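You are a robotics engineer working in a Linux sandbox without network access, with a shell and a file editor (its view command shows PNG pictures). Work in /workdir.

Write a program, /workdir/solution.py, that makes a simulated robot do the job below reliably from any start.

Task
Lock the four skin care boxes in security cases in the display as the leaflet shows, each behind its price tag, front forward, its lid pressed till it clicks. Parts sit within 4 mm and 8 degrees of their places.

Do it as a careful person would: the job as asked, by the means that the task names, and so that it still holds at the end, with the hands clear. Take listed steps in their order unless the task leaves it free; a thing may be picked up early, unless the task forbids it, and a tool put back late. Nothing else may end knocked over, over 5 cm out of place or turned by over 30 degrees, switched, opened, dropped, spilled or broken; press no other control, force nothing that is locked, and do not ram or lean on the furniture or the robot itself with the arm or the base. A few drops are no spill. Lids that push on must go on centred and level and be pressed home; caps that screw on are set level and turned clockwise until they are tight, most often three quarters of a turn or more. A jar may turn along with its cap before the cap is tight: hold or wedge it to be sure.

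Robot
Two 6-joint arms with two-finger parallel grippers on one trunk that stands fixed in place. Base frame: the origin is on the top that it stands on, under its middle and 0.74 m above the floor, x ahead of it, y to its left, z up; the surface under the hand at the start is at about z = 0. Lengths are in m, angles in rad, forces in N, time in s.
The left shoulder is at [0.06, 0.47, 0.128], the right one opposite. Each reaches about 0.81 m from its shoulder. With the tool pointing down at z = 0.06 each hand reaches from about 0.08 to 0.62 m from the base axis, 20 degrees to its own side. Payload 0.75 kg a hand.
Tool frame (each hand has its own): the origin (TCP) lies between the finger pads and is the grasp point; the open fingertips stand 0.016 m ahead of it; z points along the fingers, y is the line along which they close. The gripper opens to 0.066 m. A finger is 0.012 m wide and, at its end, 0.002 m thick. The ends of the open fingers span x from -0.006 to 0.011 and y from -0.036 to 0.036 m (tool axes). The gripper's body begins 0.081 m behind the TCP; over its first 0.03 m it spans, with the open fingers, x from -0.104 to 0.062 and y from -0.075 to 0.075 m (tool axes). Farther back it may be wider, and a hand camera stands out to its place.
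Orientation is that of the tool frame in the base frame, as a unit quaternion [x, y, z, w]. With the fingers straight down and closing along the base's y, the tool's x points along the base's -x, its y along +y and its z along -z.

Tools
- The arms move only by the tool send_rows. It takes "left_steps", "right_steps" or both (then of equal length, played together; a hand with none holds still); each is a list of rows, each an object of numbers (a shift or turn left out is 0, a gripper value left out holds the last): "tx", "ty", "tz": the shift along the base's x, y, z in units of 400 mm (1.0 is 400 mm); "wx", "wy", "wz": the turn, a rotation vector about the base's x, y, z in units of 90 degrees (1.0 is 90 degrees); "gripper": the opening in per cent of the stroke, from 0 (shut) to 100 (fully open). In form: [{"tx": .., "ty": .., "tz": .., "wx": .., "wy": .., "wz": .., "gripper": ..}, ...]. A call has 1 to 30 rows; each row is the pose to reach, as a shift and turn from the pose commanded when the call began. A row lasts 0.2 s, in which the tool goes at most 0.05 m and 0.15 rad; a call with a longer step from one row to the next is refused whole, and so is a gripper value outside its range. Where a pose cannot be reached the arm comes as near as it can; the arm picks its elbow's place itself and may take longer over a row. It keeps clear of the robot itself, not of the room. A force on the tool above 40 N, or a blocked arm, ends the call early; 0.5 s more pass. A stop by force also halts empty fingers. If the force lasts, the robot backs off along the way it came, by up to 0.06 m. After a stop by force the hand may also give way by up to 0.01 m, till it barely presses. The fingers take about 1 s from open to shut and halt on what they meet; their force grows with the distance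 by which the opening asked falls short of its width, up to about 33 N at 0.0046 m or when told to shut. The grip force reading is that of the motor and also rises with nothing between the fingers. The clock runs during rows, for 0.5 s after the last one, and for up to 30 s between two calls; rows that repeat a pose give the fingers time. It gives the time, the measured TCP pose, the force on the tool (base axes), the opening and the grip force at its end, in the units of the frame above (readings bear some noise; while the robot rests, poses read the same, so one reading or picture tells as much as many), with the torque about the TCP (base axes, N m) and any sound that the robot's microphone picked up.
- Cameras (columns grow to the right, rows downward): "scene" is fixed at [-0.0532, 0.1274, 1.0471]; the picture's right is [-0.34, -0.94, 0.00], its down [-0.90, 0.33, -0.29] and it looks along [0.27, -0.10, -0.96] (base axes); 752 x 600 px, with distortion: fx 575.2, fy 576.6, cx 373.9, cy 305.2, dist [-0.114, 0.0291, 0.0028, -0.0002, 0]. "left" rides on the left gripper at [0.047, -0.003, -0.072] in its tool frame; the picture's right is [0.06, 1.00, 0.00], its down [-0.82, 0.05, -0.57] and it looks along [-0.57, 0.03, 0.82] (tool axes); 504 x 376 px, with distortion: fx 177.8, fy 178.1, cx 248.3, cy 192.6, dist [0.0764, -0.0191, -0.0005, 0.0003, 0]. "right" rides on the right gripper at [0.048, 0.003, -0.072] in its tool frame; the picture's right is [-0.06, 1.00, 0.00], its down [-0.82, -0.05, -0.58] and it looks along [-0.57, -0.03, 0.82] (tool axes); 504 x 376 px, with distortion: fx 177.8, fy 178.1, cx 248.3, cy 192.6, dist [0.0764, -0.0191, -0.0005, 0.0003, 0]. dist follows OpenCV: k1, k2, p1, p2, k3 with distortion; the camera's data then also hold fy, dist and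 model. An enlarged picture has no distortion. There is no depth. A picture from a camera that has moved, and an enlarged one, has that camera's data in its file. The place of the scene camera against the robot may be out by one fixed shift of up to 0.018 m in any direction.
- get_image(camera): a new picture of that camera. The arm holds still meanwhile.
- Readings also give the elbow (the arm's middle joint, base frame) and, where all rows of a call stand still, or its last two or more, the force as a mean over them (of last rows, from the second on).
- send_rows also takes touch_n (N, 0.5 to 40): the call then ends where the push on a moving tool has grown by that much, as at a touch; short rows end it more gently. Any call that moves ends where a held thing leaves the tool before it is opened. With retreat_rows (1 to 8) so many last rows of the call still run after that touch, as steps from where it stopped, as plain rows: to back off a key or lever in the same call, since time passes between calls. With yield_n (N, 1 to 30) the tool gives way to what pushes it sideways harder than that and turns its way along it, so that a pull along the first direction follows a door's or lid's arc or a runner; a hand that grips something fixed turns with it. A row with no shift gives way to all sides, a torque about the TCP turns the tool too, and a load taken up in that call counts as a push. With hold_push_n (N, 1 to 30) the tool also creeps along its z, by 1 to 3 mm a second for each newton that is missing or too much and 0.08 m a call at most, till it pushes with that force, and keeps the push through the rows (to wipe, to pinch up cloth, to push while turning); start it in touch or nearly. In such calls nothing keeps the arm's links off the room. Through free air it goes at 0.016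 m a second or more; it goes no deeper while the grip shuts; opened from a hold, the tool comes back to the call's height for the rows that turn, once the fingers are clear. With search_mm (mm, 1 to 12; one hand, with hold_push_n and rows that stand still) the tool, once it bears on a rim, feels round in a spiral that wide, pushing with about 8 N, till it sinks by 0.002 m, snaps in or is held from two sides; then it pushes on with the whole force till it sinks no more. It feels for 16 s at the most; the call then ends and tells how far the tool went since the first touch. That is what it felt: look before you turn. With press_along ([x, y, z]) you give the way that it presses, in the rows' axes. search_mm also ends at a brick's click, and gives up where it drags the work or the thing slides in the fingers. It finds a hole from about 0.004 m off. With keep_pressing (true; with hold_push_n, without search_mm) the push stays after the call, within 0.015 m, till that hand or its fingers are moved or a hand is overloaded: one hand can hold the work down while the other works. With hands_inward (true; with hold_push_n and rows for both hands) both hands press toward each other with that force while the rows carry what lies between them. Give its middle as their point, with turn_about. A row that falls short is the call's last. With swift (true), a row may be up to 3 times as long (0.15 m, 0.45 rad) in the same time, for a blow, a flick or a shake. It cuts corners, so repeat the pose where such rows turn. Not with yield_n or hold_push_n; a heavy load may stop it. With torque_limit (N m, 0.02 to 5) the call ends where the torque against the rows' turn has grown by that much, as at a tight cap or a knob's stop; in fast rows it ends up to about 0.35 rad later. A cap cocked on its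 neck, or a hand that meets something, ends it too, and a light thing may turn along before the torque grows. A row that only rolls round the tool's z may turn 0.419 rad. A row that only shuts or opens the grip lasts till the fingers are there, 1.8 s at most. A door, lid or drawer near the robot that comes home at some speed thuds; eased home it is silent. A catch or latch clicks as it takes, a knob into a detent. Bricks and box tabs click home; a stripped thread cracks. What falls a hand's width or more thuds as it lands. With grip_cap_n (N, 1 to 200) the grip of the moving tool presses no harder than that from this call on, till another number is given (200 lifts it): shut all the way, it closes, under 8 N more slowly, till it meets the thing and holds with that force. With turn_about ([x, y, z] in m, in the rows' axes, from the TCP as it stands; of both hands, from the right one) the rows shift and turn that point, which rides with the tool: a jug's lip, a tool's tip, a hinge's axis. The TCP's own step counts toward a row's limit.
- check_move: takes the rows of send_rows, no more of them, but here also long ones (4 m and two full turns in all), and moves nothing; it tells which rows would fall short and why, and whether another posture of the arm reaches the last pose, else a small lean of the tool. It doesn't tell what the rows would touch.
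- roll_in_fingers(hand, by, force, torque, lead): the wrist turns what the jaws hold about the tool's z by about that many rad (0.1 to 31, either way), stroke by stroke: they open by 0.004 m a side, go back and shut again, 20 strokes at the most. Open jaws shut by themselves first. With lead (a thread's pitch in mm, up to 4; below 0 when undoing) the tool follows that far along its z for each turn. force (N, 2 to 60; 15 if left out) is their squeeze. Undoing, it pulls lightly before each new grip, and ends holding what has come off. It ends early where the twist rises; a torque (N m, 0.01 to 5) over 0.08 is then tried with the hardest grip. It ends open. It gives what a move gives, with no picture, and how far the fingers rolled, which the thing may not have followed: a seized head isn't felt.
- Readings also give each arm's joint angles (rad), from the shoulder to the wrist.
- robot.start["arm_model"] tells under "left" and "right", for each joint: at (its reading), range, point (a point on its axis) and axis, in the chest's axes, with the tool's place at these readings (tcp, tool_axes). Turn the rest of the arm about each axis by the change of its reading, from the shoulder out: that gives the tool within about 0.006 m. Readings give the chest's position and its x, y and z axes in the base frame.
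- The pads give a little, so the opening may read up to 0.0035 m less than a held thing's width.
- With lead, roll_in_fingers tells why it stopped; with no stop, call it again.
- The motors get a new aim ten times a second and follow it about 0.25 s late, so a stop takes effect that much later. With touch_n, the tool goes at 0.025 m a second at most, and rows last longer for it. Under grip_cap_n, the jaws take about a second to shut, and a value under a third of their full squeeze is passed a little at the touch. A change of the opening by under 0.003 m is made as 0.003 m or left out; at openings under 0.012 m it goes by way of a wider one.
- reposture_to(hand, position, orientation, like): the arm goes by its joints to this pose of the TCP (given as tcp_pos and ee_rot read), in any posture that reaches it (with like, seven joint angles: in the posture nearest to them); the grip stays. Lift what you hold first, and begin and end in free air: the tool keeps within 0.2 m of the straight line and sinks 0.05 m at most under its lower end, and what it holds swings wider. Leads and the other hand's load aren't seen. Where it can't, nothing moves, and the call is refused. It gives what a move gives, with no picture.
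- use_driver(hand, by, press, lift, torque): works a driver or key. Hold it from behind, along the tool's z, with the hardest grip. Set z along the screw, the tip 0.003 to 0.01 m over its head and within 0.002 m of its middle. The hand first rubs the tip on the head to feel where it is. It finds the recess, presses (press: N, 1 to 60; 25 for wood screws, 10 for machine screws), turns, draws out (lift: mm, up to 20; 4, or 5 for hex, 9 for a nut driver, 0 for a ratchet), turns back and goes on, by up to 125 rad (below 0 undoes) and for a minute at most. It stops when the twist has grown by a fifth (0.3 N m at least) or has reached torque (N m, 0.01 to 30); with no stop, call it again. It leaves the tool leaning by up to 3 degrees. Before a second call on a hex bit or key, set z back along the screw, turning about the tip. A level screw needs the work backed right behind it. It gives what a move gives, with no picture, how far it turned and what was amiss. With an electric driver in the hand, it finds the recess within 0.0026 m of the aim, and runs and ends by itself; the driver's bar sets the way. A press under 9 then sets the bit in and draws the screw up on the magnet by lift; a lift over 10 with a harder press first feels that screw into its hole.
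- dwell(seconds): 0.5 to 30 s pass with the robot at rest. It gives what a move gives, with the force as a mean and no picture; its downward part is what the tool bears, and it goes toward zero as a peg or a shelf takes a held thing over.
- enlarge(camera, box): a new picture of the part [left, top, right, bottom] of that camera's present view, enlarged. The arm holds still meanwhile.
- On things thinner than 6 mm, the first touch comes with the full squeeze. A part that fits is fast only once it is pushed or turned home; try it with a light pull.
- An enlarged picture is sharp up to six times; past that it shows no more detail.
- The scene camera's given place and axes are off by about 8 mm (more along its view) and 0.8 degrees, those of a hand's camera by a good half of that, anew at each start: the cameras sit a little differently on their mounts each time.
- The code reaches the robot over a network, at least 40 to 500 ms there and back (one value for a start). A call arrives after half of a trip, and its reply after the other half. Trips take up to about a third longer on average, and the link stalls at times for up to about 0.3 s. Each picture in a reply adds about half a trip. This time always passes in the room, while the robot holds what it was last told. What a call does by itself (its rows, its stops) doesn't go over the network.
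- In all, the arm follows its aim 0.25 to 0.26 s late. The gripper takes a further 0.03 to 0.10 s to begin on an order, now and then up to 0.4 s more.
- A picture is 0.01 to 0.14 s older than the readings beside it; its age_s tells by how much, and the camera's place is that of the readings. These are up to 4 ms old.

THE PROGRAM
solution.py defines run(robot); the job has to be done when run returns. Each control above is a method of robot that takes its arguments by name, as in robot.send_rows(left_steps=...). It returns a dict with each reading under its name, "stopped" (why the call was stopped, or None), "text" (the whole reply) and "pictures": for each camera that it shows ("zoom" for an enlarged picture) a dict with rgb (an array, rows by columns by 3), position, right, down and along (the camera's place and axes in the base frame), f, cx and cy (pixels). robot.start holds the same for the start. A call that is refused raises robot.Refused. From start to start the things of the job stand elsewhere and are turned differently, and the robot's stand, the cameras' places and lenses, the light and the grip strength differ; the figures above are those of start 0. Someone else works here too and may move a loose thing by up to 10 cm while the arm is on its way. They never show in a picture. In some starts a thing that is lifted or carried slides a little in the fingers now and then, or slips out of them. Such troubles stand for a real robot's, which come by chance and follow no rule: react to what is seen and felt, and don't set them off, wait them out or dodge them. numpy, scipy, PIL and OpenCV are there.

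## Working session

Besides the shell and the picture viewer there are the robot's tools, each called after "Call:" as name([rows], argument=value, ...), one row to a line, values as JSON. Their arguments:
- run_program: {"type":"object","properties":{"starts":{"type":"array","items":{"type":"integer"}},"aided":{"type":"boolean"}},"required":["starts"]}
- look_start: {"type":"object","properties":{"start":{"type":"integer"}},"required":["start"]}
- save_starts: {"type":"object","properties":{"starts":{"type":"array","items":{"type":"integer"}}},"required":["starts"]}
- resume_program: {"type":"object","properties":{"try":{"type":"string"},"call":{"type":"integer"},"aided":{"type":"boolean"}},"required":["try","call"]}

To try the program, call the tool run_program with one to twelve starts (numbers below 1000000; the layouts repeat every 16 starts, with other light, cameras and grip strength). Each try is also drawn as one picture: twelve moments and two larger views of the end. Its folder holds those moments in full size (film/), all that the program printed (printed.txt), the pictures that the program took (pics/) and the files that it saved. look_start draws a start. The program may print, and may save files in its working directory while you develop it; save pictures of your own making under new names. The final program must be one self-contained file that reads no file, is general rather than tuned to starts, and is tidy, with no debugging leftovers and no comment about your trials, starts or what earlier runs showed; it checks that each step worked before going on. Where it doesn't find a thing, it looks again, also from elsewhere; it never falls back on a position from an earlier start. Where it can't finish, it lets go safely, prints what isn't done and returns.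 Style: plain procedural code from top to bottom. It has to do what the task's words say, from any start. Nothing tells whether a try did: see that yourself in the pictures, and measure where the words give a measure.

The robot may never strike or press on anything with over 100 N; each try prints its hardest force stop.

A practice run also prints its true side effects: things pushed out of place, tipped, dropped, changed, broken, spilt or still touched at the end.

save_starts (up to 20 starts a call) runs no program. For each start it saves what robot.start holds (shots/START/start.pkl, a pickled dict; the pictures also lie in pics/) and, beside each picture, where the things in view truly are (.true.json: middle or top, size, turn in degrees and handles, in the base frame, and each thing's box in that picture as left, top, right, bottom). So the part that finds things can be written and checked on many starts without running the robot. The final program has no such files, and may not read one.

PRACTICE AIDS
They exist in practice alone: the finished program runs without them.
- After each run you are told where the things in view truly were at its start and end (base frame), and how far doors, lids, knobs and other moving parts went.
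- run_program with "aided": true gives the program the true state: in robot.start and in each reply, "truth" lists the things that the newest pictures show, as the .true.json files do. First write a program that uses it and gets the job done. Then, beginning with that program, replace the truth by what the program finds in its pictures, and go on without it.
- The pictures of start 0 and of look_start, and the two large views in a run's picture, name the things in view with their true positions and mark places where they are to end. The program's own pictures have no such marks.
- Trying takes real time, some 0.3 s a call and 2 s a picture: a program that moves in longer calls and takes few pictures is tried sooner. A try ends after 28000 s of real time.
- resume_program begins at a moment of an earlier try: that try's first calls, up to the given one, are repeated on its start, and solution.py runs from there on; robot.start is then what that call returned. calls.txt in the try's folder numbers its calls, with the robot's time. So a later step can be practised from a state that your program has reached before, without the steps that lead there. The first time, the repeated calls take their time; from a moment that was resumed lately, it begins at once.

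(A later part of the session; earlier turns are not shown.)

Call:
run_program(starts=[145,158,159,160,161,162,163,164,165,166], aided=true)

```text
start 145: the program ran to its end; ended at 879 s after 779 calls; force stops 0; side effects: none; picture: runs/049_start145/film.png
truly, at the start (base frame, m): tall security case middle [0.339, 0.383, 0.043], turned 133.0 degrees; serum box middle [0.115, -0.245, 0.049], turned -80.0 degrees; wide security case middle [0.407, 0.199, 0.025], turned -114.0 degrees; night cream box middle [0.299, -0.35, 0.031], turned -92.0 degrees; wide security case middle [0.328, -0.074, 0.025], turned -75.0 degrees; day cream box middle [0.33, 0.059, 0.031], turned -172.0 degrees; tall security case middle [0.223, -0.211, 0.043], turned -120.0 degrees; sun fluid box middle [0.395, 0.309, 0.049], turned -42.0 degrees; tall lock lid middle [0.302, 0.136, 0.017], turned -81.0 degrees; wide lock lid middle [0.117, 0.225, 0.017], turned -99.0 degrees; wide lock lid middle [0.077, -0.326, 0.017], turned -71.0 degrees; tall lock lid middle [0.279, -0.44, 0.017], turned 43.0 degrees; security case leaflet middle [0.537, -0.127, 0.133], turned -71.0 degrees; shelf divider middle [0.285, -0.85, 0.037], turned -90.0 degrees
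truly, at the end (base frame, m): tall security case middle [0.215, 0.127, 0.051], turned -1.0 degrees; serum box middle [0.214, 0.126, 0.061], turned -91.0 degrees; wide security case middle [0.215, -0.034, 0.033], turned 90.0 degrees; night cream box middle [0.215, 0.052, 0.043], turned -90.0 degrees; wide security case middle [0.215, 0.053, 0.033], turned -90.0 degrees; day cream box middle [0.216, -0.034, 0.043], turned -90.0 degrees; tall security case middle [0.214, -0.107, 0.051], turned 90.0 degrees; sun fluid box middle [0.215, -0.105, 0.061], turned -90.0 degrees; tall lock lid middle [0.215, 0.127, 0.103], turned 179.0 degrees; wide lock lid middle [0.215, 0.053, 0.067], turned 90.0 degrees; wide lock lid middle [0.215, -0.034, 0.067], turned -90.0 degrees; tall lock lid middle [0.214, -0.107, 0.103], turned -90.0 degrees; shelf divider middle [0.285, -0.85, 0.037], turned -90.0 degrees; shelf divider middle [0.285, -0.892, 0.037], turned -90.0 degrees; shelf divider middle [0.285, -0.934, 0.037], turned -90.0 degrees; shelf ticket middle [0.21, -1.022, 0.03], turned -90.0 degrees
All four boxes are locked in their cases.
5 troubles ['the left arm fell short: injected: the held thing left the t', 'the left arm fell short: injected: the held thing left the t', 'the tall case is not seen where it was', 'the tall case is not seen where it was']

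start 158: the program ran to its end; ended at 730 s after 567 calls; force stops 0; side effects: none; picture: runs/049_start158/film.png
truly, at the start (base frame, m): tall security case middle [0.279, 0.293, 0.043], turned -75.0 degrees; serum box middle [0.043, -0.187, 0.049], turned -111.0 degrees; wide security case middle [0.285, 0.131, 0.025], turned 52.0 degrees; night cream box middle [0.23, -0.367, 0.031], turned -106.0 degrees; wide security case middle [0.324, -0.15, 0.025], turned -77.0 degrees; day cream box middle [0.304, 0.024, 0.031], turned -75.0 degrees; tall security case middle [0.256, -0.251, 0.043], turned -98.0 degrees; sun fluid box middle [0.369, 0.295, 0.049], turned 120.0 degrees; tall lock lid middle [0.197, 0.184, 0.017], turned -103.0 degrees; wide lock lid middle [0.096, 0.286, 0.017], turned -70.0 degrees; wide lock lid middle [0.052, -0.327, 0.017], turned -76.0 degrees; tall lock lid middle [0.285, -0.474, 0.017], turned -113.0 degrees; security case leaflet middle [0.518, -0.087, 0.133], turned -79.0 degrees
truly, at the end (base frame, m): tall security case middle [0.165, 0.077, 0.051], turned 179.0 degrees; serum box middle [0.164, 0.078, 0.061], turned -91.0 degrees; wide security case middle [0.164, 0.003, 0.033], turned -90.0 degrees; night cream box middle [0.165, 0.004, 0.043], turned -90.0 degrees; wide security case middle [0.166, -0.083, 0.033], turned -90.0 degrees; day cream box middle [0.166, -0.083, 0.043], turned -90.0 degrees; tall security case middle [0.164, -0.157, 0.051], turned 90.0 degrees; sun fluid box middle [0.164, -0.157, 0.061], turned -90.0 degrees; tall lock lid middle [0.165, 0.077, 0.103], turned 89.0 degrees; wide lock lid middle [0.166, -0.083, 0.067], turned -90.0 degrees; wide lock lid middle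 [0.164, 0.003, 0.067], turned -91.0 degrees; tall lock lid middle [0.164, -0.157, 0.103], turned 0.0 degrees; shelf divider middle [0.235, -0.9, 0.037], turned -90.0 degrees; shelf divider middle [0.235, -0.942, 0.037], turned -90.0 degrees; shelf divider middle [0.235, -0.984, 0.037], turned -90.0 degrees
All four boxes are locked in their cases.
3 troubles ['the wide case is not seen where it was', 'the left arm fell short: injected: the held thing left the t', 'the left arm fell short: injected: the held thing left the t']

start 159: the program ran to its end; ended at 621 s after 595 calls; force stops 0; side effects: none; picture: runs/049_start159/film.png
truly, at the start (base frame, m): tall security case middle [0.467, 0.302, 0.043], turned -45.0 degrees; serum box middle [0.219, -0.17, 0.049], turned -69.0 degrees; wide security case middle [0.461, 0.217, 0.025], turned -100.0 degrees; night cream box middle [0.408, -0.298, 0.031], turned -90.0 degrees; wide security case middle [0.386, -0.065, 0.025], turned -93.0 degrees; day cream box middle [0.384, 0.15, 0.031], turned -111.0 degrees; tall security case middle [0.333, -0.2, 0.043], turned -112.0 degrees; sun fluid box middle [0.451, 0.467, 0.049], turned -52.0 degrees; tall lock lid middle [0.172, 0.27, 0.017], turned -89.0 degrees; wide lock lid middle [0.233, 0.428, 0.017], turned -160.0 degrees; wide lock lid middle [0.175, -0.319, 0.017], turned -57.0 degrees; tall lock lid middle [0.219, -0.415, 0.017], turned -101.0 degrees; security case leaflet middle [0.553, -0.063, 0.133], turned -88.0 degrees
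truly, at the end (base frame, m): tall security case middle [0.264, 0.178, 0.051], turned -180.0 degrees; serum box middle [0.263, 0.177, 0.061], turned -90.0 degrees; wide security case middle [0.265, 0.104, 0.033], turned 90.0 degrees; night cream box middle [0.265, 0.103, 0.043], turned -90.0 degrees; wide security case middle [0.264, 0.016, 0.033], turned -90.0 degrees; day cream box middle [0.264, 0.016, 0.043], turned -90.0 degrees; tall security case middle [0.265, -0.057, 0.051], turned -180.0 degrees; sun fluid box middle [0.266, -0.056, 0.061], turned -90.0 degrees; tall lock lid middle [0.264, 0.178, 0.103], turned 90.0 degrees; wide lock lid middle [0.265, 0.104, 0.067], turned 90.0 degrees; wide lock lid middle [0.264, 0.016, 0.067], turned 90.0 degrees; tall lock lid middle [0.265, -0.057, 0.103], turned -180.0 degrees; shelf ticket middle [0.26, -0.972, 0.03], turned -90.0 degrees; shelf ticket middle [0.31, -0.972, 0.03], turned -90.0 degrees; shelf divider middle [0.335, -0.884, 0.037], turned -90.0 degrees; shelf divider middle [0.335, -0.842, 0.037], turned -90.0 degrees
All four boxes are locked in their cases.
2 troubles ['the right arm fell short: injected: the held thing left the ', 'the left arm fell short: injected: the held thing left the t']

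start 160: the program ran to its end; ended at 496 s after 460 calls; force stops 0; side effects: none; picture: runs/049_start160/film.png
truly, at the start (base frame, m): tall security case middle [0.379, 0.322, 0.043], turned -43.0 degrees; serum box middle [0.135, -0.181, 0.049], turned -103.0 degrees; wide security case middle [0.374, 0.198, 0.025], turned -44.0 degrees; night cream box middle [0.425, -0.262, 0.031], turned -73.0 degrees; wide security case middle [0.389, -0.042, 0.025], turned -119.0 degrees; day cream box middle [0.337, 0.099, 0.031], turned 111.0 degrees; tall security case middle [0.242, -0.235, 0.043], turned -109.0 degrees; sun fluid box middle [0.277, 0.419, 0.049], turned 159.0 degrees; tall lock lid middle [0.068, 0.194, 0.017], turned -20.0 degrees; wide lock lid middle [0.203, 0.341, 0.017], turned -88.0 degrees; wide lock lid middle [0.069, -0.291, 0.017], turned -51.0 degrees; tall lock lid middle [0.27, -0.435, 0.017], turned -136.0 degrees; security case leaflet middle [0.576, 0.098, 0.133], turned -89.0 degrees
truly, at the end (base frame, m): tall security case middle [0.216, 0.128, 0.051], turned -90.0 degrees; serum box middle [0.216, 0.127, 0.061], turned -90.0 degrees; wide security case middle [0.215, -0.035, 0.033], turned -90.0 degrees; wide security case middle [0.216, 0.055, 0.033], turned -90.0 degrees; day cream box middle [0.215, -0.034, 0.043], turned -90.0 degrees; tall security case middle [0.216, -0.108, 0.051], turned 0.0 degrees; sun fluid box middle [0.215, -0.107, 0.061], turned -90.0 degrees; tall lock lid middle [0.216, 0.128, 0.103], turned 90.0 degrees; wide lock lid middle [0.216, 0.055, 0.067], turned 90.0 degrees; wide lock lid middle [0.215, -0.035, 0.067], turned -90.0 degrees; tall lock lid middle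 [0.216, -0.108, 0.103], turned 0.0 degrees; shelf divider middle [0.285, -0.85, 0.037], turned -90.0 degrees; shelf divider middle [0.285, -0.892, 0.037], turned -90.0 degrees; shelf divider middle [0.285, -0.934, 0.037], turned -90.0 degrees; shelf ticket middle [0.21, -1.022, 0.03], turned -90.0 degrees; shelf ticket middle [0.26, -1.022, 0.03], turned -90.0 degrees
All four boxes are locked in their cases.
1 troubles ['the right arm fell short: injected: the held thing left the ']

start 161: the program ran to its end; ended at 894 s after 618 calls; force stops 0; side effects: none; picture: runs/049_start161/film.png
truly, at the start (base frame, m): tall security case middle [0.339, 0.383, 0.043], turned 133.0 degrees; serum box middle [0.115, -0.245, 0.049], turned -80.0 degrees; wide security case middle [0.407, 0.199, 0.025], turned -114.0 degrees; night cream box middle [0.299, -0.35, 0.031], turned -92.0 degrees; wide security case middle [0.328, -0.074, 0.025], turned -75.0 degrees; day cream box middle [0.33, 0.059, 0.031], turned -172.0 degrees; tall security case middle [0.223, -0.211, 0.043], turned -120.0 degrees; sun fluid box middle [0.395, 0.309, 0.049], turned -42.0 degrees; tall lock lid middle [0.302, 0.136, 0.017], turned -81.0 degrees; wide lock lid middle [0.117, 0.225, 0.017], turned -99.0 degrees; wide lock lid middle [0.077, -0.326, 0.017], turned -71.0 degrees; tall lock lid middle [0.279, -0.44, 0.017], turned 43.0 degrees; security case leaflet middle [0.537, -0.127, 0.133], turned -71.0 degrees; shelf divider middle [0.285, -0.85, 0.037], turned -90.0 degrees
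truly, at the end (base frame, m): tall security case middle [0.214, 0.126, 0.051], turned 90.0 degrees; serum box middle [0.213, 0.126, 0.061], turned -89.0 degrees; wide security case middle [0.215, 0.054, 0.033], turned 90.0 degrees; wide security case middle [0.214, -0.035, 0.033], turned -90.0 degrees; day cream box middle [0.214, -0.035, 0.043], turned -90.0 degrees; tall security case middle [0.214, -0.108, 0.051], turned 0.0 degrees; sun fluid box middle [0.214, -0.108, 0.061], turned -90.0 degrees; tall lock lid middle [0.214, 0.126, 0.103], turned 180.0 degrees; wide lock lid middle [0.215, 0.054, 0.067], turned 90.0 degrees; wide lock lid middle [0.214, -0.035, 0.067], turned -90.0 degrees; tall lock lid middle [0.214, -0.108, 0.103], turned -90.0 degrees; shelf divider middle [0.285, -0.85, 0.037], turned -90.0 degrees; shelf divider middle [0.285, -0.892, 0.037], turned -90.0 degrees; shelf divider middle [0.285, -0.934, 0.037], turned -90.0 degrees; shelf ticket middle [0.21, -1.022, 0.03], turned -90.0 degrees; shelf ticket middle [0.26, -1.022, 0.03], turned -90.0 degrees
All four boxes are locked in their cases.
3 troubles ['the left arm fell short: injected: the held thing left the t', 'the left arm fell short: injected: the held thing left the t', 'the right arm fell short: stopped in row 4 (right hand): the']

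start 162: the program ran to its end; ended at 549 s after 446 calls; force stops 0; side effects: none; picture: runs/049_start162/film.png
truly, at the start (base frame, m): tall security case middle [0.372, 0.374, 0.043], turned -52.0 degrees; serum box middle [0.262, -0.201, 0.049], turned 58.0 degrees; wide security case middle [0.394, 0.216, 0.025], turned 42.0 degrees; night cream box middle [0.383, -0.353, 0.031], turned -91.0 degrees; wide security case middle [0.372, -0.015, 0.025], turned -104.0 degrees; day cream box middle [0.379, 0.098, 0.031], turned -82.0 degrees; tall security case middle [0.343, -0.216, 0.043], turned -109.0 degrees; sun fluid box middle [0.419, 0.301, 0.049], turned -85.0 degrees; tall lock lid middle [0.142, 0.16, 0.017], turned 119.0 degrees; wide lock lid middle [0.224, 0.351, 0.017], turned -125.0 degrees; wide lock lid middle [0.297, -0.328, 0.017], turned -121.0 degrees; tall lock lid middle [0.297, -0.433, 0.017], turned -86.0 degrees; security case leaflet middle [0.621, 0.089, 0.133], turned -100.0 degrees
truly, at the end (base frame, m): tall security case middle [0.265, 0.127, 0.051], turned -90.0 degrees; serum box middle [0.264, 0.126, 0.061], turned -90.0 degrees; wide security case middle [0.264, 0.054, 0.033], turned -90.0 degrees; wide security case middle [0.264, -0.034, 0.033], turned -90.0 degrees; day cream box middle [0.265, -0.034, 0.043], turned -90.0 degrees; tall security case middle [0.264, -0.108, 0.051], turned -180.0 degrees; sun fluid box middle [0.263, -0.107, 0.061], turned -90.0 degrees; tall lock lid middle [0.265, 0.127, 0.103], turned -90.0 degrees; wide lock lid middle [0.264, 0.054, 0.067], turned 89.0 degrees; wide lock lid middle [0.264, -0.034, 0.067], turned -90.0 degrees; tall lock lid middle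 [0.264, -0.108, 0.103], turned -90.0 degrees; shelf divider middle [0.335, -0.85, 0.037], turned -90.0 degrees; shelf divider middle [0.335, -0.892, 0.037], turned -90.0 degrees; shelf divider middle [0.335, -0.934, 0.037], turned -90.0 degrees; shelf ticket middle [0.26, -1.022, 0.03], turned -90.0 degrees
All four boxes are locked in their cases.
2 troubles ['the left arm fell short: injected: the held thing left the t', 'the left arm fell short: injected: the held thing left the t']

start 163: the program ran to its end; ended at 673 s after 533 calls; force stops 0; side effects: none; picture: runs/049_start163/film.png
truly, at the start (base frame, m): tall security case middle [0.382, 0.409, 0.043], turned -82.0 degrees; serum box middle [0.158, -0.129, 0.049], turned -108.0 degrees; wide security case middle [0.369, 0.293, 0.025], turned 111.0 degrees; night cream box middle [0.45, -0.223, 0.031], turned -44.0 degrees; wide security case middle [0.365, -0.004, 0.025], turned -28.0 degrees; day cream box middle [0.402, 0.184, 0.031], turned -128.0 degrees; tall security case middle [0.232, -0.199, 0.043], turned -113.0 degrees; sun fluid box middle [0.395, 0.477, 0.049], turned -102.0 degrees; tall lock lid middle [0.168, 0.185, 0.017], turned -76.0 degrees; wide lock lid middle [0.22, 0.42, 0.017], turned -75.0 degrees; wide lock lid middle [0.14, -0.279, 0.017], turned -102.0 degrees; tall lock lid middle [0.282, -0.363, 0.017], turned -80.0 degrees; security case leaflet middle [0.584, 0.14, 0.133], turned -88.0 degrees
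truly, at the end (base frame, m): tall security case middle [0.266, 0.178, 0.051], turned 90.0 degrees; serum box middle [0.266, 0.177, 0.061], turned -90.0 degrees; wide security case middle [0.265, 0.016, 0.033], turned 90.0 degrees; night cream box middle [0.264, 0.105, 0.043], turned -91.0 degrees; wide security case middle [0.265, 0.105, 0.033], turned -90.0 degrees; day cream box middle [0.264, 0.016, 0.043], turned -90.0 degrees; tall security case middle [0.265, -0.057, 0.051], turned 0.0 degrees; sun fluid box middle [0.266, -0.057, 0.061], turned -90.0 degrees; tall lock lid middle [0.266, 0.178, 0.103], turned 180.0 degrees; wide lock lid middle [0.265, 0.105, 0.067], turned -90.0 degrees; wide lock lid middle [0.265, 0.016, 0.067], turned -90.0 degrees; tall lock lid middle [0.265, -0.057, 0.103], turned 90.0 degrees; shelf divider middle [0.335, -0.8, 0.037], turned -90.0 degrees; shelf divider middle [0.335, -0.842, 0.037], turned -90.0 degrees; shelf divider middle [0.335, -0.884, 0.037], turned -90.0 degrees; shelf ticket middle [0.26, -0.972, 0.03], turned -90.0 degrees
All four boxes are locked in their cases.
2 troubles ['the right arm fell short: injected: the held thing left the ', 'the left arm fell short: injected: the held thing left the t']

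start 164: the program ran to its end; ended at 498 s after 381 calls; force stops 0; side effects: none; picture: runs/049_start164/film.png
truly, at the start (base frame, m): tall security case middle [0.468, 0.249, 0.043], turned -58.0 degrees; serum box middle [0.181, -0.131, 0.049], turned -88.0 degrees; wide security case middle [0.373, 0.218, 0.025], turned -86.0 degrees; night cream box middle [0.336, -0.33, 0.031], turned -67.0 degrees; wide security case middle [0.378, -0.079, 0.025], turned 6.0 degrees; day cream box middle [0.369, 0.09, 0.031], turned -98.0 degrees; tall security case middle [0.328, -0.228, 0.043], turned -97.0 degrees; sun fluid box middle [0.314, 0.474, 0.049], turned -92.0 degrees; tall lock lid middle [0.228, 0.274, 0.017], turned -48.0 degrees; wide lock lid middle [0.14, 0.287, 0.017], turned -67.0 degrees; wide lock lid middle [0.138, -0.249, 0.017], turned -55.0 degrees; tall lock lid middle [0.248, -0.335, 0.017], turned 44.0 degrees; security case leaflet middle [0.606, -0.025, 0.133], turned -72.0 degrees
truly, at the end (base frame, m): tall security case middle [0.264, 0.127, 0.051], turned 180.0 degrees; serum box middle [0.263, 0.127, 0.061], turned -90.0 degrees; wide security case middle [0.265, 0.053, 0.033], turned 90.0 degrees; night cream box middle [0.265, 0.054, 0.043], turned -90.0 degrees; wide security case middle [0.264, -0.033, 0.033], turned -90.0 degrees; day cream box middle [0.263, -0.032, 0.043], turned -90.0 degrees; tall security case middle [0.264, -0.108, 0.051], turned 180.0 degrees; sun fluid box middle [0.264, -0.107, 0.061], turned -90.0 degrees; tall lock lid middle [0.264, 0.127, 0.103], turned 180.0 degrees; wide lock lid middle [0.264, -0.033, 0.067], turned -90.0 degrees; wide lock lid middle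 [0.265, 0.053, 0.067], turned -90.0 degrees; tall lock lid middle [0.264, -0.108, 0.103], turned 0.0 degrees; shelf divider middle [0.335, -0.85, 0.037], turned -90.0 degrees; shelf divider middle [0.335, -0.892, 0.037], turned -90.0 degrees; shelf divider middle [0.335, -0.934, 0.037], turned -90.0 degrees; shelf ticket middle [0.26, -1.022, 0.03], turned -90.0 degrees
All four boxes are locked in their cases.
2 troubles ['the right arm fell short: injected: the held thing left the ', 'the right arm fell short: injected: the held thing left the ']

start 165: the program ran to its end; ended at 759 s after 657 calls; force stops 0; side effects: none; picture: runs/049_start165/film.png
truly, at the start (base frame, m): tall security case middle [0.341, 0.385, 0.043], turned -76.0 degrees; serum box middle [0.166, -0.11, 0.049], turned -131.0 degrees; wide security case middle [0.427, 0.28, 0.025], turned -72.0 degrees; night cream box middle [0.441, -0.205, 0.031], turned -96.0 degrees; wide security case middle [0.374, -0.042, 0.025], turned -109.0 degrees; day cream box middle [0.36, 0.188, 0.031], turned 77.0 degrees; tall security case middle [0.432, -0.132, 0.043], turned -75.0 degrees; sun fluid box middle [0.323, 0.481, 0.049], turned -177.0 degrees; tall lock lid middle [0.168, 0.217, 0.017], turned -83.0 degrees; wide lock lid middle [0.219, 0.422, 0.017], turned 176.0 degrees; wide lock lid middle [0.156, -0.243, 0.017], turned -49.0 degrees; tall lock lid middle [0.224, -0.365, 0.017], turned -82.0 degrees; security case leaflet middle [0.58, 0.136, 0.133], turned -92.0 degrees
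truly, at the end (base frame, m): tall security case middle [0.264, 0.178, 0.051], turned 90.0 degrees; serum box middle [0.265, 0.178, 0.061], turned -90.0 degrees; wide security case middle [0.264, 0.105, 0.033], turned -90.0 degrees; night cream box middle [0.264, 0.105, 0.043], turned -90.0 degrees; wide security case middle [0.265, 0.017, 0.033], turned -90.0 degrees; day cream box middle [0.265, 0.018, 0.043], turned -90.0 degrees; tall security case middle [0.265, -0.056, 0.051], turned -89.0 degrees; sun fluid box middle [0.264, -0.055, 0.061], turned -89.0 degrees; tall lock lid middle [0.264, 0.178, 0.103], turned 180.0 degrees; wide lock lid middle [0.264, 0.105, 0.067], turned -90.0 degrees; wide lock lid middle [0.265, 0.017, 0.067], turned -90.0 degrees; tall lock lid middle [0.265, -0.056, 0.103], turned 1.0 degrees
All four boxes are locked in their cases.
2 troubles ['the right arm fell short: injected: the held thing left the ', 'the right arm fell short: injected: the held thing left the ']

start 166: the program ran to its end; ended at 896 s after 974 calls; force stops 0; side effects: none; picture: runs/049_start166/film.png
truly, at the start (base frame, m): tall security case middle [0.348, 0.325, 0.043], turned -100.0 degrees; serum box middle [0.146, -0.17, 0.049], turned -121.0 degrees; wide security case middle [0.432, 0.158, 0.025], turned -111.0 degrees; night cream box middle [0.437, -0.193, 0.031], turned -91.0 degrees; wide security case middle [0.392, 0.02, 0.025], turned -94.0 degrees; day cream box middle [0.353, 0.106, 0.031], turned -102.0 degrees; tall security case middle [0.346, -0.19, 0.043], turned -92.0 degrees; sun fluid box middle [0.243, 0.448, 0.049], turned -14.0 degrees; tall lock lid middle [0.345, 0.188, 0.017], turned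 -53.0 degrees; wide lock lid middle [0.271, 0.344, 0.017], turned -89.0 degrees; wide lock lid middle [0.235, -0.29, 0.017], turned -115.0 degrees; tall lock lid middle [0.239, -0.408, 0.017], turned -72.0 degrees; security case leaflet middle [0.613, 0.01, 0.133], turned -90.0 degrees
truly, at the end (base frame, m): tall security case middle [0.265, 0.128, 0.051], turned -91.0 degrees; serum box middle [0.264, 0.127, 0.061], turned -91.0 degrees; wide security case middle [0.265, 0.054, 0.033], turned -90.0 degrees; night cream box middle [0.266, 0.053, 0.043], turned -90.0 degrees; wide security case middle [0.265, -0.034, 0.033], turned -90.0 degrees; day cream box middle [0.265, -0.034, 0.043], turned -90.0 degrees; tall security case middle [0.264, -0.108, 0.051], turned 180.0 degrees; sun fluid box middle [0.265, -0.107, 0.061], turned -90.0 degrees; tall lock lid middle [0.265, 0.128, 0.103], turned 179.0 degrees; wide lock lid middle [0.265, 0.054, 0.067], turned 90.0 degrees; wide lock lid middle [0.265, -0.034, 0.067], turned 90.0 degrees; tall lock lid middle [0.264, -0.108, 0.103], turned -91.0 degrees; shelf divider middle [0.335, -0.85, 0.037], turned -90.0 degrees; shelf divider middle [0.335, -0.892, 0.037], turned -90.0 degrees; shelf divider middle [0.335, -0.934, 0.037], turned -90.0 degrees; shelf ticket middle [0.26, -1.022, 0.03], turned -90.0 degrees
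All four boxes are locked in their cases.
5 troubles ['the left arm fell short: injected: the held thing left the t', 'the tall case is not seen where it was', 'the left arm fell short: injected: the held thing left the t', 'it is not seen which way round the day cream is']
```

```bash
cd /workdir; grep -c "does not" runs/049*/log.txt; for s in 145 166; do echo "=== $s"; grep -v "^  L[0-9]\|gripped\|PRESS\|cross\|heard\|SLID" runs/049_start$s/log.txt | cut -c1-170 | sed 's/^SURVEY \(#[0-9]* [0-9.]*s\).*\(\[.*\]\)$/SURVEY \1 \2/' | head -120; done
```

```text
runs/049_start145/log.txt:0
runs/049_start158/log.txt:0
runs/049_start159/log.txt:0
runs/049_start160/log.txt:0
runs/049_start161/log.txt:0
runs/049_start162/log.txt:0
runs/049_start163/log.txt:0
runs/049_start164/log.txt:0
runs/049_start165/log.txt:0
runs/049_start166/log.txt:0
=== 145
FIRST d(215,10,13) s(115,-246,49) nc(300,-351,31) dc(330,59,31) sf(395,309,49) wl(117,225,17) tl(302,136,17) tl(279,-440,17) wl(77,-326,17) wc(407,199,25) tc(341,385,43) 
PICK #19 t=9 wide case [0.407 0.199 0.025] left tilt -0 cost 1.3 slot 2 
  INJECT drop in row 11 of 30
   #28 t=35 send_rows STOPPED injected: the held thing left the tool 
  TROUBLE the left arm fell short: injected: the held thing left the tool
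  FITS1 wide case 12s m0.94 z49 t153a err[-3 -1 24]/0 | m0.94 z4 t126a err[ 10   5 -21]/0 | m0.84 z40 t123a err[-3 -2 15]/0
VISIT #41 [0.379 0.13  0.049]
  FOUND wide case [0.383 0.13  0.025] m0.83 z25 t0 err[ 1 -1  0]/0 slot None
SURVEY #46 13.7s d(215,10,13) s(115,-246,49) nc(299,-351,31) dc(330,58,31) sf(396,310,49) wl(116,226,17) tl(303,136,17) tl(279,-440,17) wl(77,-326,17) wc(383,130,25) tc(3
PICK #50 t=76 wide case [ 0.327 -0.076  0.025] right tilt 0 cost 1.3 slot 1 
  PUT slot 1 [ -0.0  -0.3   0.0 | 0.00 -0.00 -0.07]
PICK #82 t=110 tall case [ 0.224 -0.213  0.043] right tilt -0 cost 0.0 slot 3 
  PUT slot 3 [ -0.1   0.1   0.0 |-0.00  0.00 -0.14]
PICK #106 t=144 tall case [0.339 0.387 0.043] left tilt -0 cost 0.0 slot 0 
  INJECT drop in row 11 of 20
   #119 t=171 send_rows STOPPED injected: the held thing left the tool 
  TROUBLE the left arm fell short: injected: the held thing left the tool
  FITS2 tall case 5s m0.71 z47 t142a err[-3 -4  9]/62 | m0.71 z39 t143a err[ 1 -2  1]/62 | m0.69 z43 t61a err[-1 -2  5]/62
VISIT #131 [0.257 0.182 0.047]
  FOUND tall case [0.259 0.187 0.04 ] m0.67 z40 t61a err[-1  1  2]/62 slot None
SURVEY #136 6.5s d(215,10,13) s(115,-246,49) nc(299,-351,30) dc(330,59,30) sf(396,310,48) wl(116,226,16) tl(303,134,17) tl(279,-440,17) wl(77,-327,17) wc(382,132,25) tc~(
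PICK #182 t=208 tall case [0.259 0.187 0.04 ] left tilt -25 cost 5.1 DETOUR [0.28  0.24  0.043] 
  TROUBLE the tall case is not seen where it was
  FITS3 tall case 5s m0.84 z45 t61a err[-2 -2  7]/62 | m0.71 z38 t143a err[ 1 -1  0]/62 | m0.67 z74 t71a err[ -6 -10  36]/62
VISIT #195 [0.258 0.184 0.045]
  FOUND tall case [0.258 0.186 0.04 ] m0.74 z40 t61a err[-2  0  2]/62 slot None
SURVEY #200 6.0s d(215,10,13) s(115,-246,49) nc(299,-351,30) dc(330,58,29) sf(396,310,48) wl(116,226,17) tl(304,133,17) tl(279,-440,17) wl(77,-327,17) wc(382,131,25) tc~(
PICK #245 t=261 tall case [0.258 0.186 0.04 ] left tilt -25 cost 4.9 DETOUR [0.28  0.24  0.043] 
  TROUBLE the tall case is not seen where it was
  FITS4 tall case 11s m0.72 z38 t143a err[ 1 -1  0]/62 | m0.67 z74 t71a err[ -7 -10  36]/62 | m0.65 z56 t141a err[-6 -6 18]/62
VISIT #260 [0.261 0.185 0.038]
  FOUND tall case [0.259 0.186 0.041] m0.63 z41 t61a err[-1  0  3]/62 slot None
  FITS5 serum 3s m0.92 z26 t14a err[ 12 -13 -23]/0 | m0.68 z29 t1a err[  4  -4 -20]/0 | m0.66 z31 t9a err[ 11  -2 -18]/0
VISIT #268 [ 0.127 -0.258  0.026]
  FOUND serum [ 0.116 -0.246  0.048] m0.90 z48 t1a err[ 1 -1 -1]/0 slot None
SURVEY #271 16.4s d(215,10,13) s(116,-246,48) nc(299,-351,30) dc(330,59,30) sf(396,310,48) wl(116,226,17) tl(303,133,17) tl(279,-441,17) wl(77,-326,17) wc(382,131,25) tc~
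PICK #318 t=336 tall case [0.258 0.186 0.04 ] left tilt -16 cost 4.2 DETOUR [0.28  0.24  0.043] 
  TROUBLE the tall case is not seen where it was
  FITS6 tall case 5s m0.73 z39 t143a err[ 1 -2  1]/62 | m0.67 z74 t71a err[ -6 -10  36]/62 | m0.67 z44 t61a err[-1 -2  6]/62
VISIT #332 [0.261 0.184 0.039]
  FOUND tall case [0.259 0.186 0.041] m0.67 z41 t61a err[-1  0  3]/62 slot None
SURVEY #337 6.7s d(215,10,13) s(115,-246,49) nc(299,-351,30) dc(330,58,29) sf(396,310,48) wl(116,226,16) tl(303,133,17) tl(279,-441,17) wl(77,-326,17) wc(382,131,25) tc~(
PICK #337 t=390 wide case [0.382 0.131 0.025] left tilt -0 cost 2.3 slot 2 
  PUT slot 2 [ -0.2   0.6  -0.0 |-0.00  0.00 -0.32]
PICK #400 t=420 tall case [0.259 0.186 0.041] left tilt -7 cost 4.6 DETOUR [0.28  0.32  0.043] 
  PUT slot None [  2.1   0.4   0.1 |-0.00  0.00  0.41]
PICK #420 t=453 tall case [0.282 0.32  0.043] left tilt 0 cost 0.0 slot 0 
  PUT slot 0 [ -0.2  -0.6   0.0 |-0.00 -0.00 -0.04]
VISIT #439 [ 0.116 -0.248  0.049]
VISIT #442 [ 0.115 -0.247  0.049]
VISIT #445 [ 0.115 -0.246  0.049]
VISIT #447 [ 0.115 -0.246  0.049]
PICK #455 t=512 day cream [0.331 0.058 0.03 ] left tilt 0 cost 0.0 slot 2 read
  PUT slot 2 [  0.2   0.6  -0.0 | 0.00 -0.00  0.52]
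PICK #479 t=547 night cream [ 0.3   -0.353  0.03 ] right tilt -9 cost 0.3 slot 1 read
  PUT slot 1 [  0.0  -1.7  -0.1 | 0.00  0.00 -0.02]
PICK #500 t=583 sun fluid [0.396 0.31  0.048] left tilt -27 cost 1.7 slot 3 read
  PUT slot 3 [  0.1   1.5  -0.1 | 0.00  0.00  0.24]
PICK #521 t=617 serum [ 0.116 -0.247  0.049] right tilt -26 cost 2.1 slot 0 read
  PUT slot 0 [ -0.2  -0.6   0.0 |-0.00 -0.00 -0.09]
PICK #587 t=654 wide lid [0.116 0.226 0.016] left tilt 0 cost 0.1 slot 1 
  PUT slot 1 [  0.3  -0.6   0.1 |-0.00  0.00 -0.04]
PICK #644 t=706 tall lid [ 0.28  -0.444  0.017] right tilt 0 cost 0.0 slot 3 
  PUT slot 3 [ -0.2   0.4   0.0 |-0.00  0.00  0.06]
PICK #677 t=752 tall lid [0.304 0.133 0.016] left tilt 0 cost 0.9 slot 0 
  PUT slot 0 [ -0.2  -0.5   0.0 | 0.00  0.00  0.03]
PICK #726 t=794 wide lid [ 0.078 -0.33   0.017] right tilt 27 cost 3.7 DETOUR [ 0.08  -0.22   0.017] 
  PUT slot None [ -0.8   1.0   0.0 |-0.00  0.00  0.09]
PICK #742 t=831 wide lid [ 0.079 -0.219  0.017] right tilt -0 cost 0.0 slot 2 
  PUT slot 2 [  0.2   0.2   0.0 |-0.00 -0.00 -0.27]
SURVEY #779 0.2s d(215,10,13) s(215,126,61) nc(215,52,43) dc(215,-33,43) sf(215,-106,61) wl(215,53,67) tl(215,126,103) tl(214,-107,103) wl(215,-34,67) wc(215,-34,33) tc(2
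=== 166
FIRST d(265,10,13) s(146,-171,49) nc(438,-194,31) dc(353,106,31) sf(244,448,49) wl(272,344,17) tl(239,-408,17) wl(235,-290,17) tl(345,188,17) tc(78,-591,43) tc(349,327,43
PICK #53 t=10 wide case [0.393 0.02  0.025] left tilt -0 cost 1.4 slot 1 
  INJECT drop in row 9 of 26
   #65 t=40 send_rows STOPPED injected: the held thing left the tool 
  TROUBLE the left arm fell short: injected: the held thing left the tool
  FITS1 wide case 2s m0.86 z25 t180 err[0 0 0]/0 | m0.72 z25 t0 err[0 0 0]/0 | m0.37 z25 t0 err[ 9 -2  0]/0
VISIT #77 [0.374 0.014 0.025]
  FOUND wide case [0.374 0.012 0.025] m0.83 z25 t0 err[ 0 -2  0]/0 slot None
SURVEY #81 2.6s d(265,10,13) s(146,-171,49) nc(437,-195,31) dc(353,106,31) sf(244,449,49) wl(272,345,17) tl(239,-409,17) wl(235,-291,17) tl(345,188,17) tc(78,-591,43) tc(
PICK #121 t=71 wide case [0.433 0.158 0.026] left tilt 0 cost 2.0 slot 1 
  PUT slot 1 [ -0.2   0.0   0.0 |-0.00 -0.00 -0.02]
PICK #179 t=100 wide case [0.375 0.013 0.025] left tilt 0 cost 1.4 slot 2 
  PUT slot 2 [  0.1   0.5  -0.0 |-0.00  0.00  0.01]
PICK #238 t=127 tall case [0.348 0.327 0.043] left tilt 0 cost 0.0 slot 0 
  PUT slot 0 [ -0.1   0.4   0.0 |-0.00 -0.00  0.19]
PICK #319 t=153 tall case [ 0.078 -0.591  0.043] right tilt 9 cost 5.0 DETOUR [ 0.32  -0.5    0.043] 
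  TROUBLE the tall case is not seen where it was
  FITS2 tall case 11s m0.66 z38 t11a err[10 -1 -5]/0 | m0.63 z46 t69a err[ 81 -10   3]/0 | m0.59 z9 t64a err[ 97 -11 -34]/0
VISIT #329 [ 0.356 -0.191  0.038]
  FOUND tall case [ 0.347 -0.191  0.043] m0.70 z43 t0 err[ 1 -1  0]/0 slot None
SURVEY #332 12.1s d(265,10,13) s(145,-172,49) nc(438,-196,31) dc(354,105,30) sf(243,449,49) wl(271,345,17) tl(238,-412,17) wl(235,-293,17) tl(346,188,16) tc(347,-191,43) 
PICK #332 t=198 tall case [ 0.347 -0.191  0.043] right tilt -0 cost 0.0 slot 3 
  PUT slot 3 [ -0.0  -0.5  -0.0 | 0.00  0.00 -0.03]
VISIT #351 [0.354 0.105 0.03 ]
VISIT #354 [0.354 0.105 0.03 ]
PICK #371 t=242 night cream [ 0.438 -0.195  0.03 ] right tilt -9 cost 0.3 slot 1 read
  PUT slot 1 [  0.2   0.7  -0.1 | 0.00 -0.00 -0.25]
PICK #404 t=278 sun fluid [0.244 0.45  0.049] left tilt -27 cost 2.1 slot 3 read
  PUT slot 3 [  0.7   0.6  -0.1 | 0.00  0.00  0.58]
PICK #428 t=314 serum [ 0.145 -0.172  0.048] right tilt -35 cost 2.6 slot 0 read
  PUT slot 0 [ -0.9  -1.2  -0.1 |-0.00 -0.00 -0.49]
PICK #449 t=349 day cream [0.354 0.105 0.03 ] left tilt -0 cost 2.4 DETOUR [0.14  0.    0.031] read
  PUT slot None [ -0.6   1.1  -0.1 | 0.00 -0.00 -0.02]
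PICK #464 t=382 day cream [0.139 0.001 0.031] left tilt -0 cost 0.3 slot 2 read
  INJECT drop in row 3 of 14
   #473 t=395 send_rows STOPPED injected: the held thing left the tool 
  TROUBLE the left arm fell short: injected: the held thing left the tool
  FITS3 day cream 6s m0.87 z17 t10a err[  7   1 -14]/0 | m0.71 z34 t12a err[4 1 3]/0 | m0.67 z31 t0 err[ 0 -1  0]/0
VISIT #488 [0.147 0.006 0.017]
  FOUND day cream [0.14  0.005 0.03 ] m0.85 z30 t1a err[ 0  0 -1]/0 slot None
SURVEY #493 7.0s d(265,10,13) s(264,125,61) nc(265,54,43) dc(140,5,30) sf(266,-107,61) wl(272,346,17) tl(238,-413,16) wl(235,-293,17) tl(346,188,16) tc(265,-108,51) tc(26
VISIT #493 [0.14  0.005 0.03 ]
VISIT #493 [0.14  0.005 0.03 ]
VISIT #496 [0.139 0.004 0.029]
VISIT #500 [0.14  0.005 0.03 ]
VISIT #504 [0.14  0.004 0.03 ]
VISIT #504 [0.14  0.004 0.03 ]
VISIT #506 [0.139 0.005 0.03 ]
VISIT #506 [0.139 0.005 0.03 ]
  TROUBLE it is not seen which way round the day cream is
SURVEY #515 0.2s d(265,10,13) s(264,125,61) nc(265,54,43) dc(139,4,30) sf(266,-107,61) wl(272,346,17) tl(238,-413,16) wl(234,-293,16) tl(346,188,16) tc(265,-108,51) tc(26
VISIT #515 [0.139 0.004 0.03 ]
VISIT #515 [0.139 0.004 0.03 ]
VISIT #518 [0.139 0.004 0.03 ]
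VISIT #522 [0.14  0.005 0.03 ]
VISIT #526 [0.14  0.004 0.03 ]
VISIT #526 [0.14  0.004 0.03 ]
VISIT #528 [0.139 0.005 0.03 ]
VISIT #528 [0.139 0.005 0.03 ]
PICK #530 t=528 day cream [0.139 0.004 0.03 ] left tilt 0 cost 2.0 DETOUR [0.14  0.    0.031] 
  PUT slot None [ -0.4  -0.2  -0.0 | 0.00  0.00  0.25]
VISIT #543 [ 0.14  -0.     0.031]
VISIT #547 [ 0.14  -0.     0.031]
VISIT #550 [ 0.14  -0.     0.031]
VISIT #555 [0.139 0.    0.031]
VISIT #555 [0.139 0.    0.031]
VISIT #555 [0.139 0.    0.031]
VISIT #560 [ 0.139 -0.     0.031]
VISIT #564 [0.14  0.    0.031]
PICK #567 t=630 day cream [ 0.14  -0.     0.031] right tilt -0 cost 0.0 slot 2 read
  PUT slot 2 [  0.2   0.4  -0.1 | 0.00  0.00  0.15]
PICK #636 t=663 wide lid [ 0.234 -0.293  0.016] right tilt 0 cost 0.0 slot 2 
  PUT slot 2 [  0.2   0.6   0.0 | 0.00 -0.00  0.06]
PICK #713 t=703 wide lid [0.272 0.346 0.016] left tilt -0 cost 0.0 slot 1 
  TROUBLE the wide lid is not seen in the fingers and over its place
  PUT slot None [ -0.6  -1.3   0.0 | 0.00  0.01 -0.25]
SURVEY #753 0.2s d(265,10,13) s(264,126,61) nc(266,54,43) dc(265,-34,43) sf(266,-107,61) wl(119,119,17) tl(239,-410,16) wl(265,-35,67) tl(346,188,16) tc(265,-108,51) tc(2
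PICK #805 t=769 wide lid [0.119 0.119 0.017] left tilt 0 cost 0.0 slot 1 
  PUT slot 1 [  0.1  -0.3   0.0 |-0.00  0.00 -0.15]
PICK #888 t=810 tall lid [0.347 0.188 0.016] left tilt -0 cost 0.3 slot 0 
  PUT slot 0 [  0.3   0.5   0.0 | 0.00 -0.00  0.16]
PICK #938 t=846 tall lid [ 0.24  -0.413  0.016] right tilt -0 cost 0.0 slot 3 
  PUT slot 3 [  0.1  -0.1  -0.1 | 0.00 -0.00 -0.18]
SURVEY #974 0.2s d(265,10,13) s(264,126,61) nc(266,54,43) dc(265,-34,43) sf(266,-107,61) wl(265,53,67) tl(265,-108,103) wl(265,-35,67) tl(266,127,103) tc(265,-108,51) tc(
```

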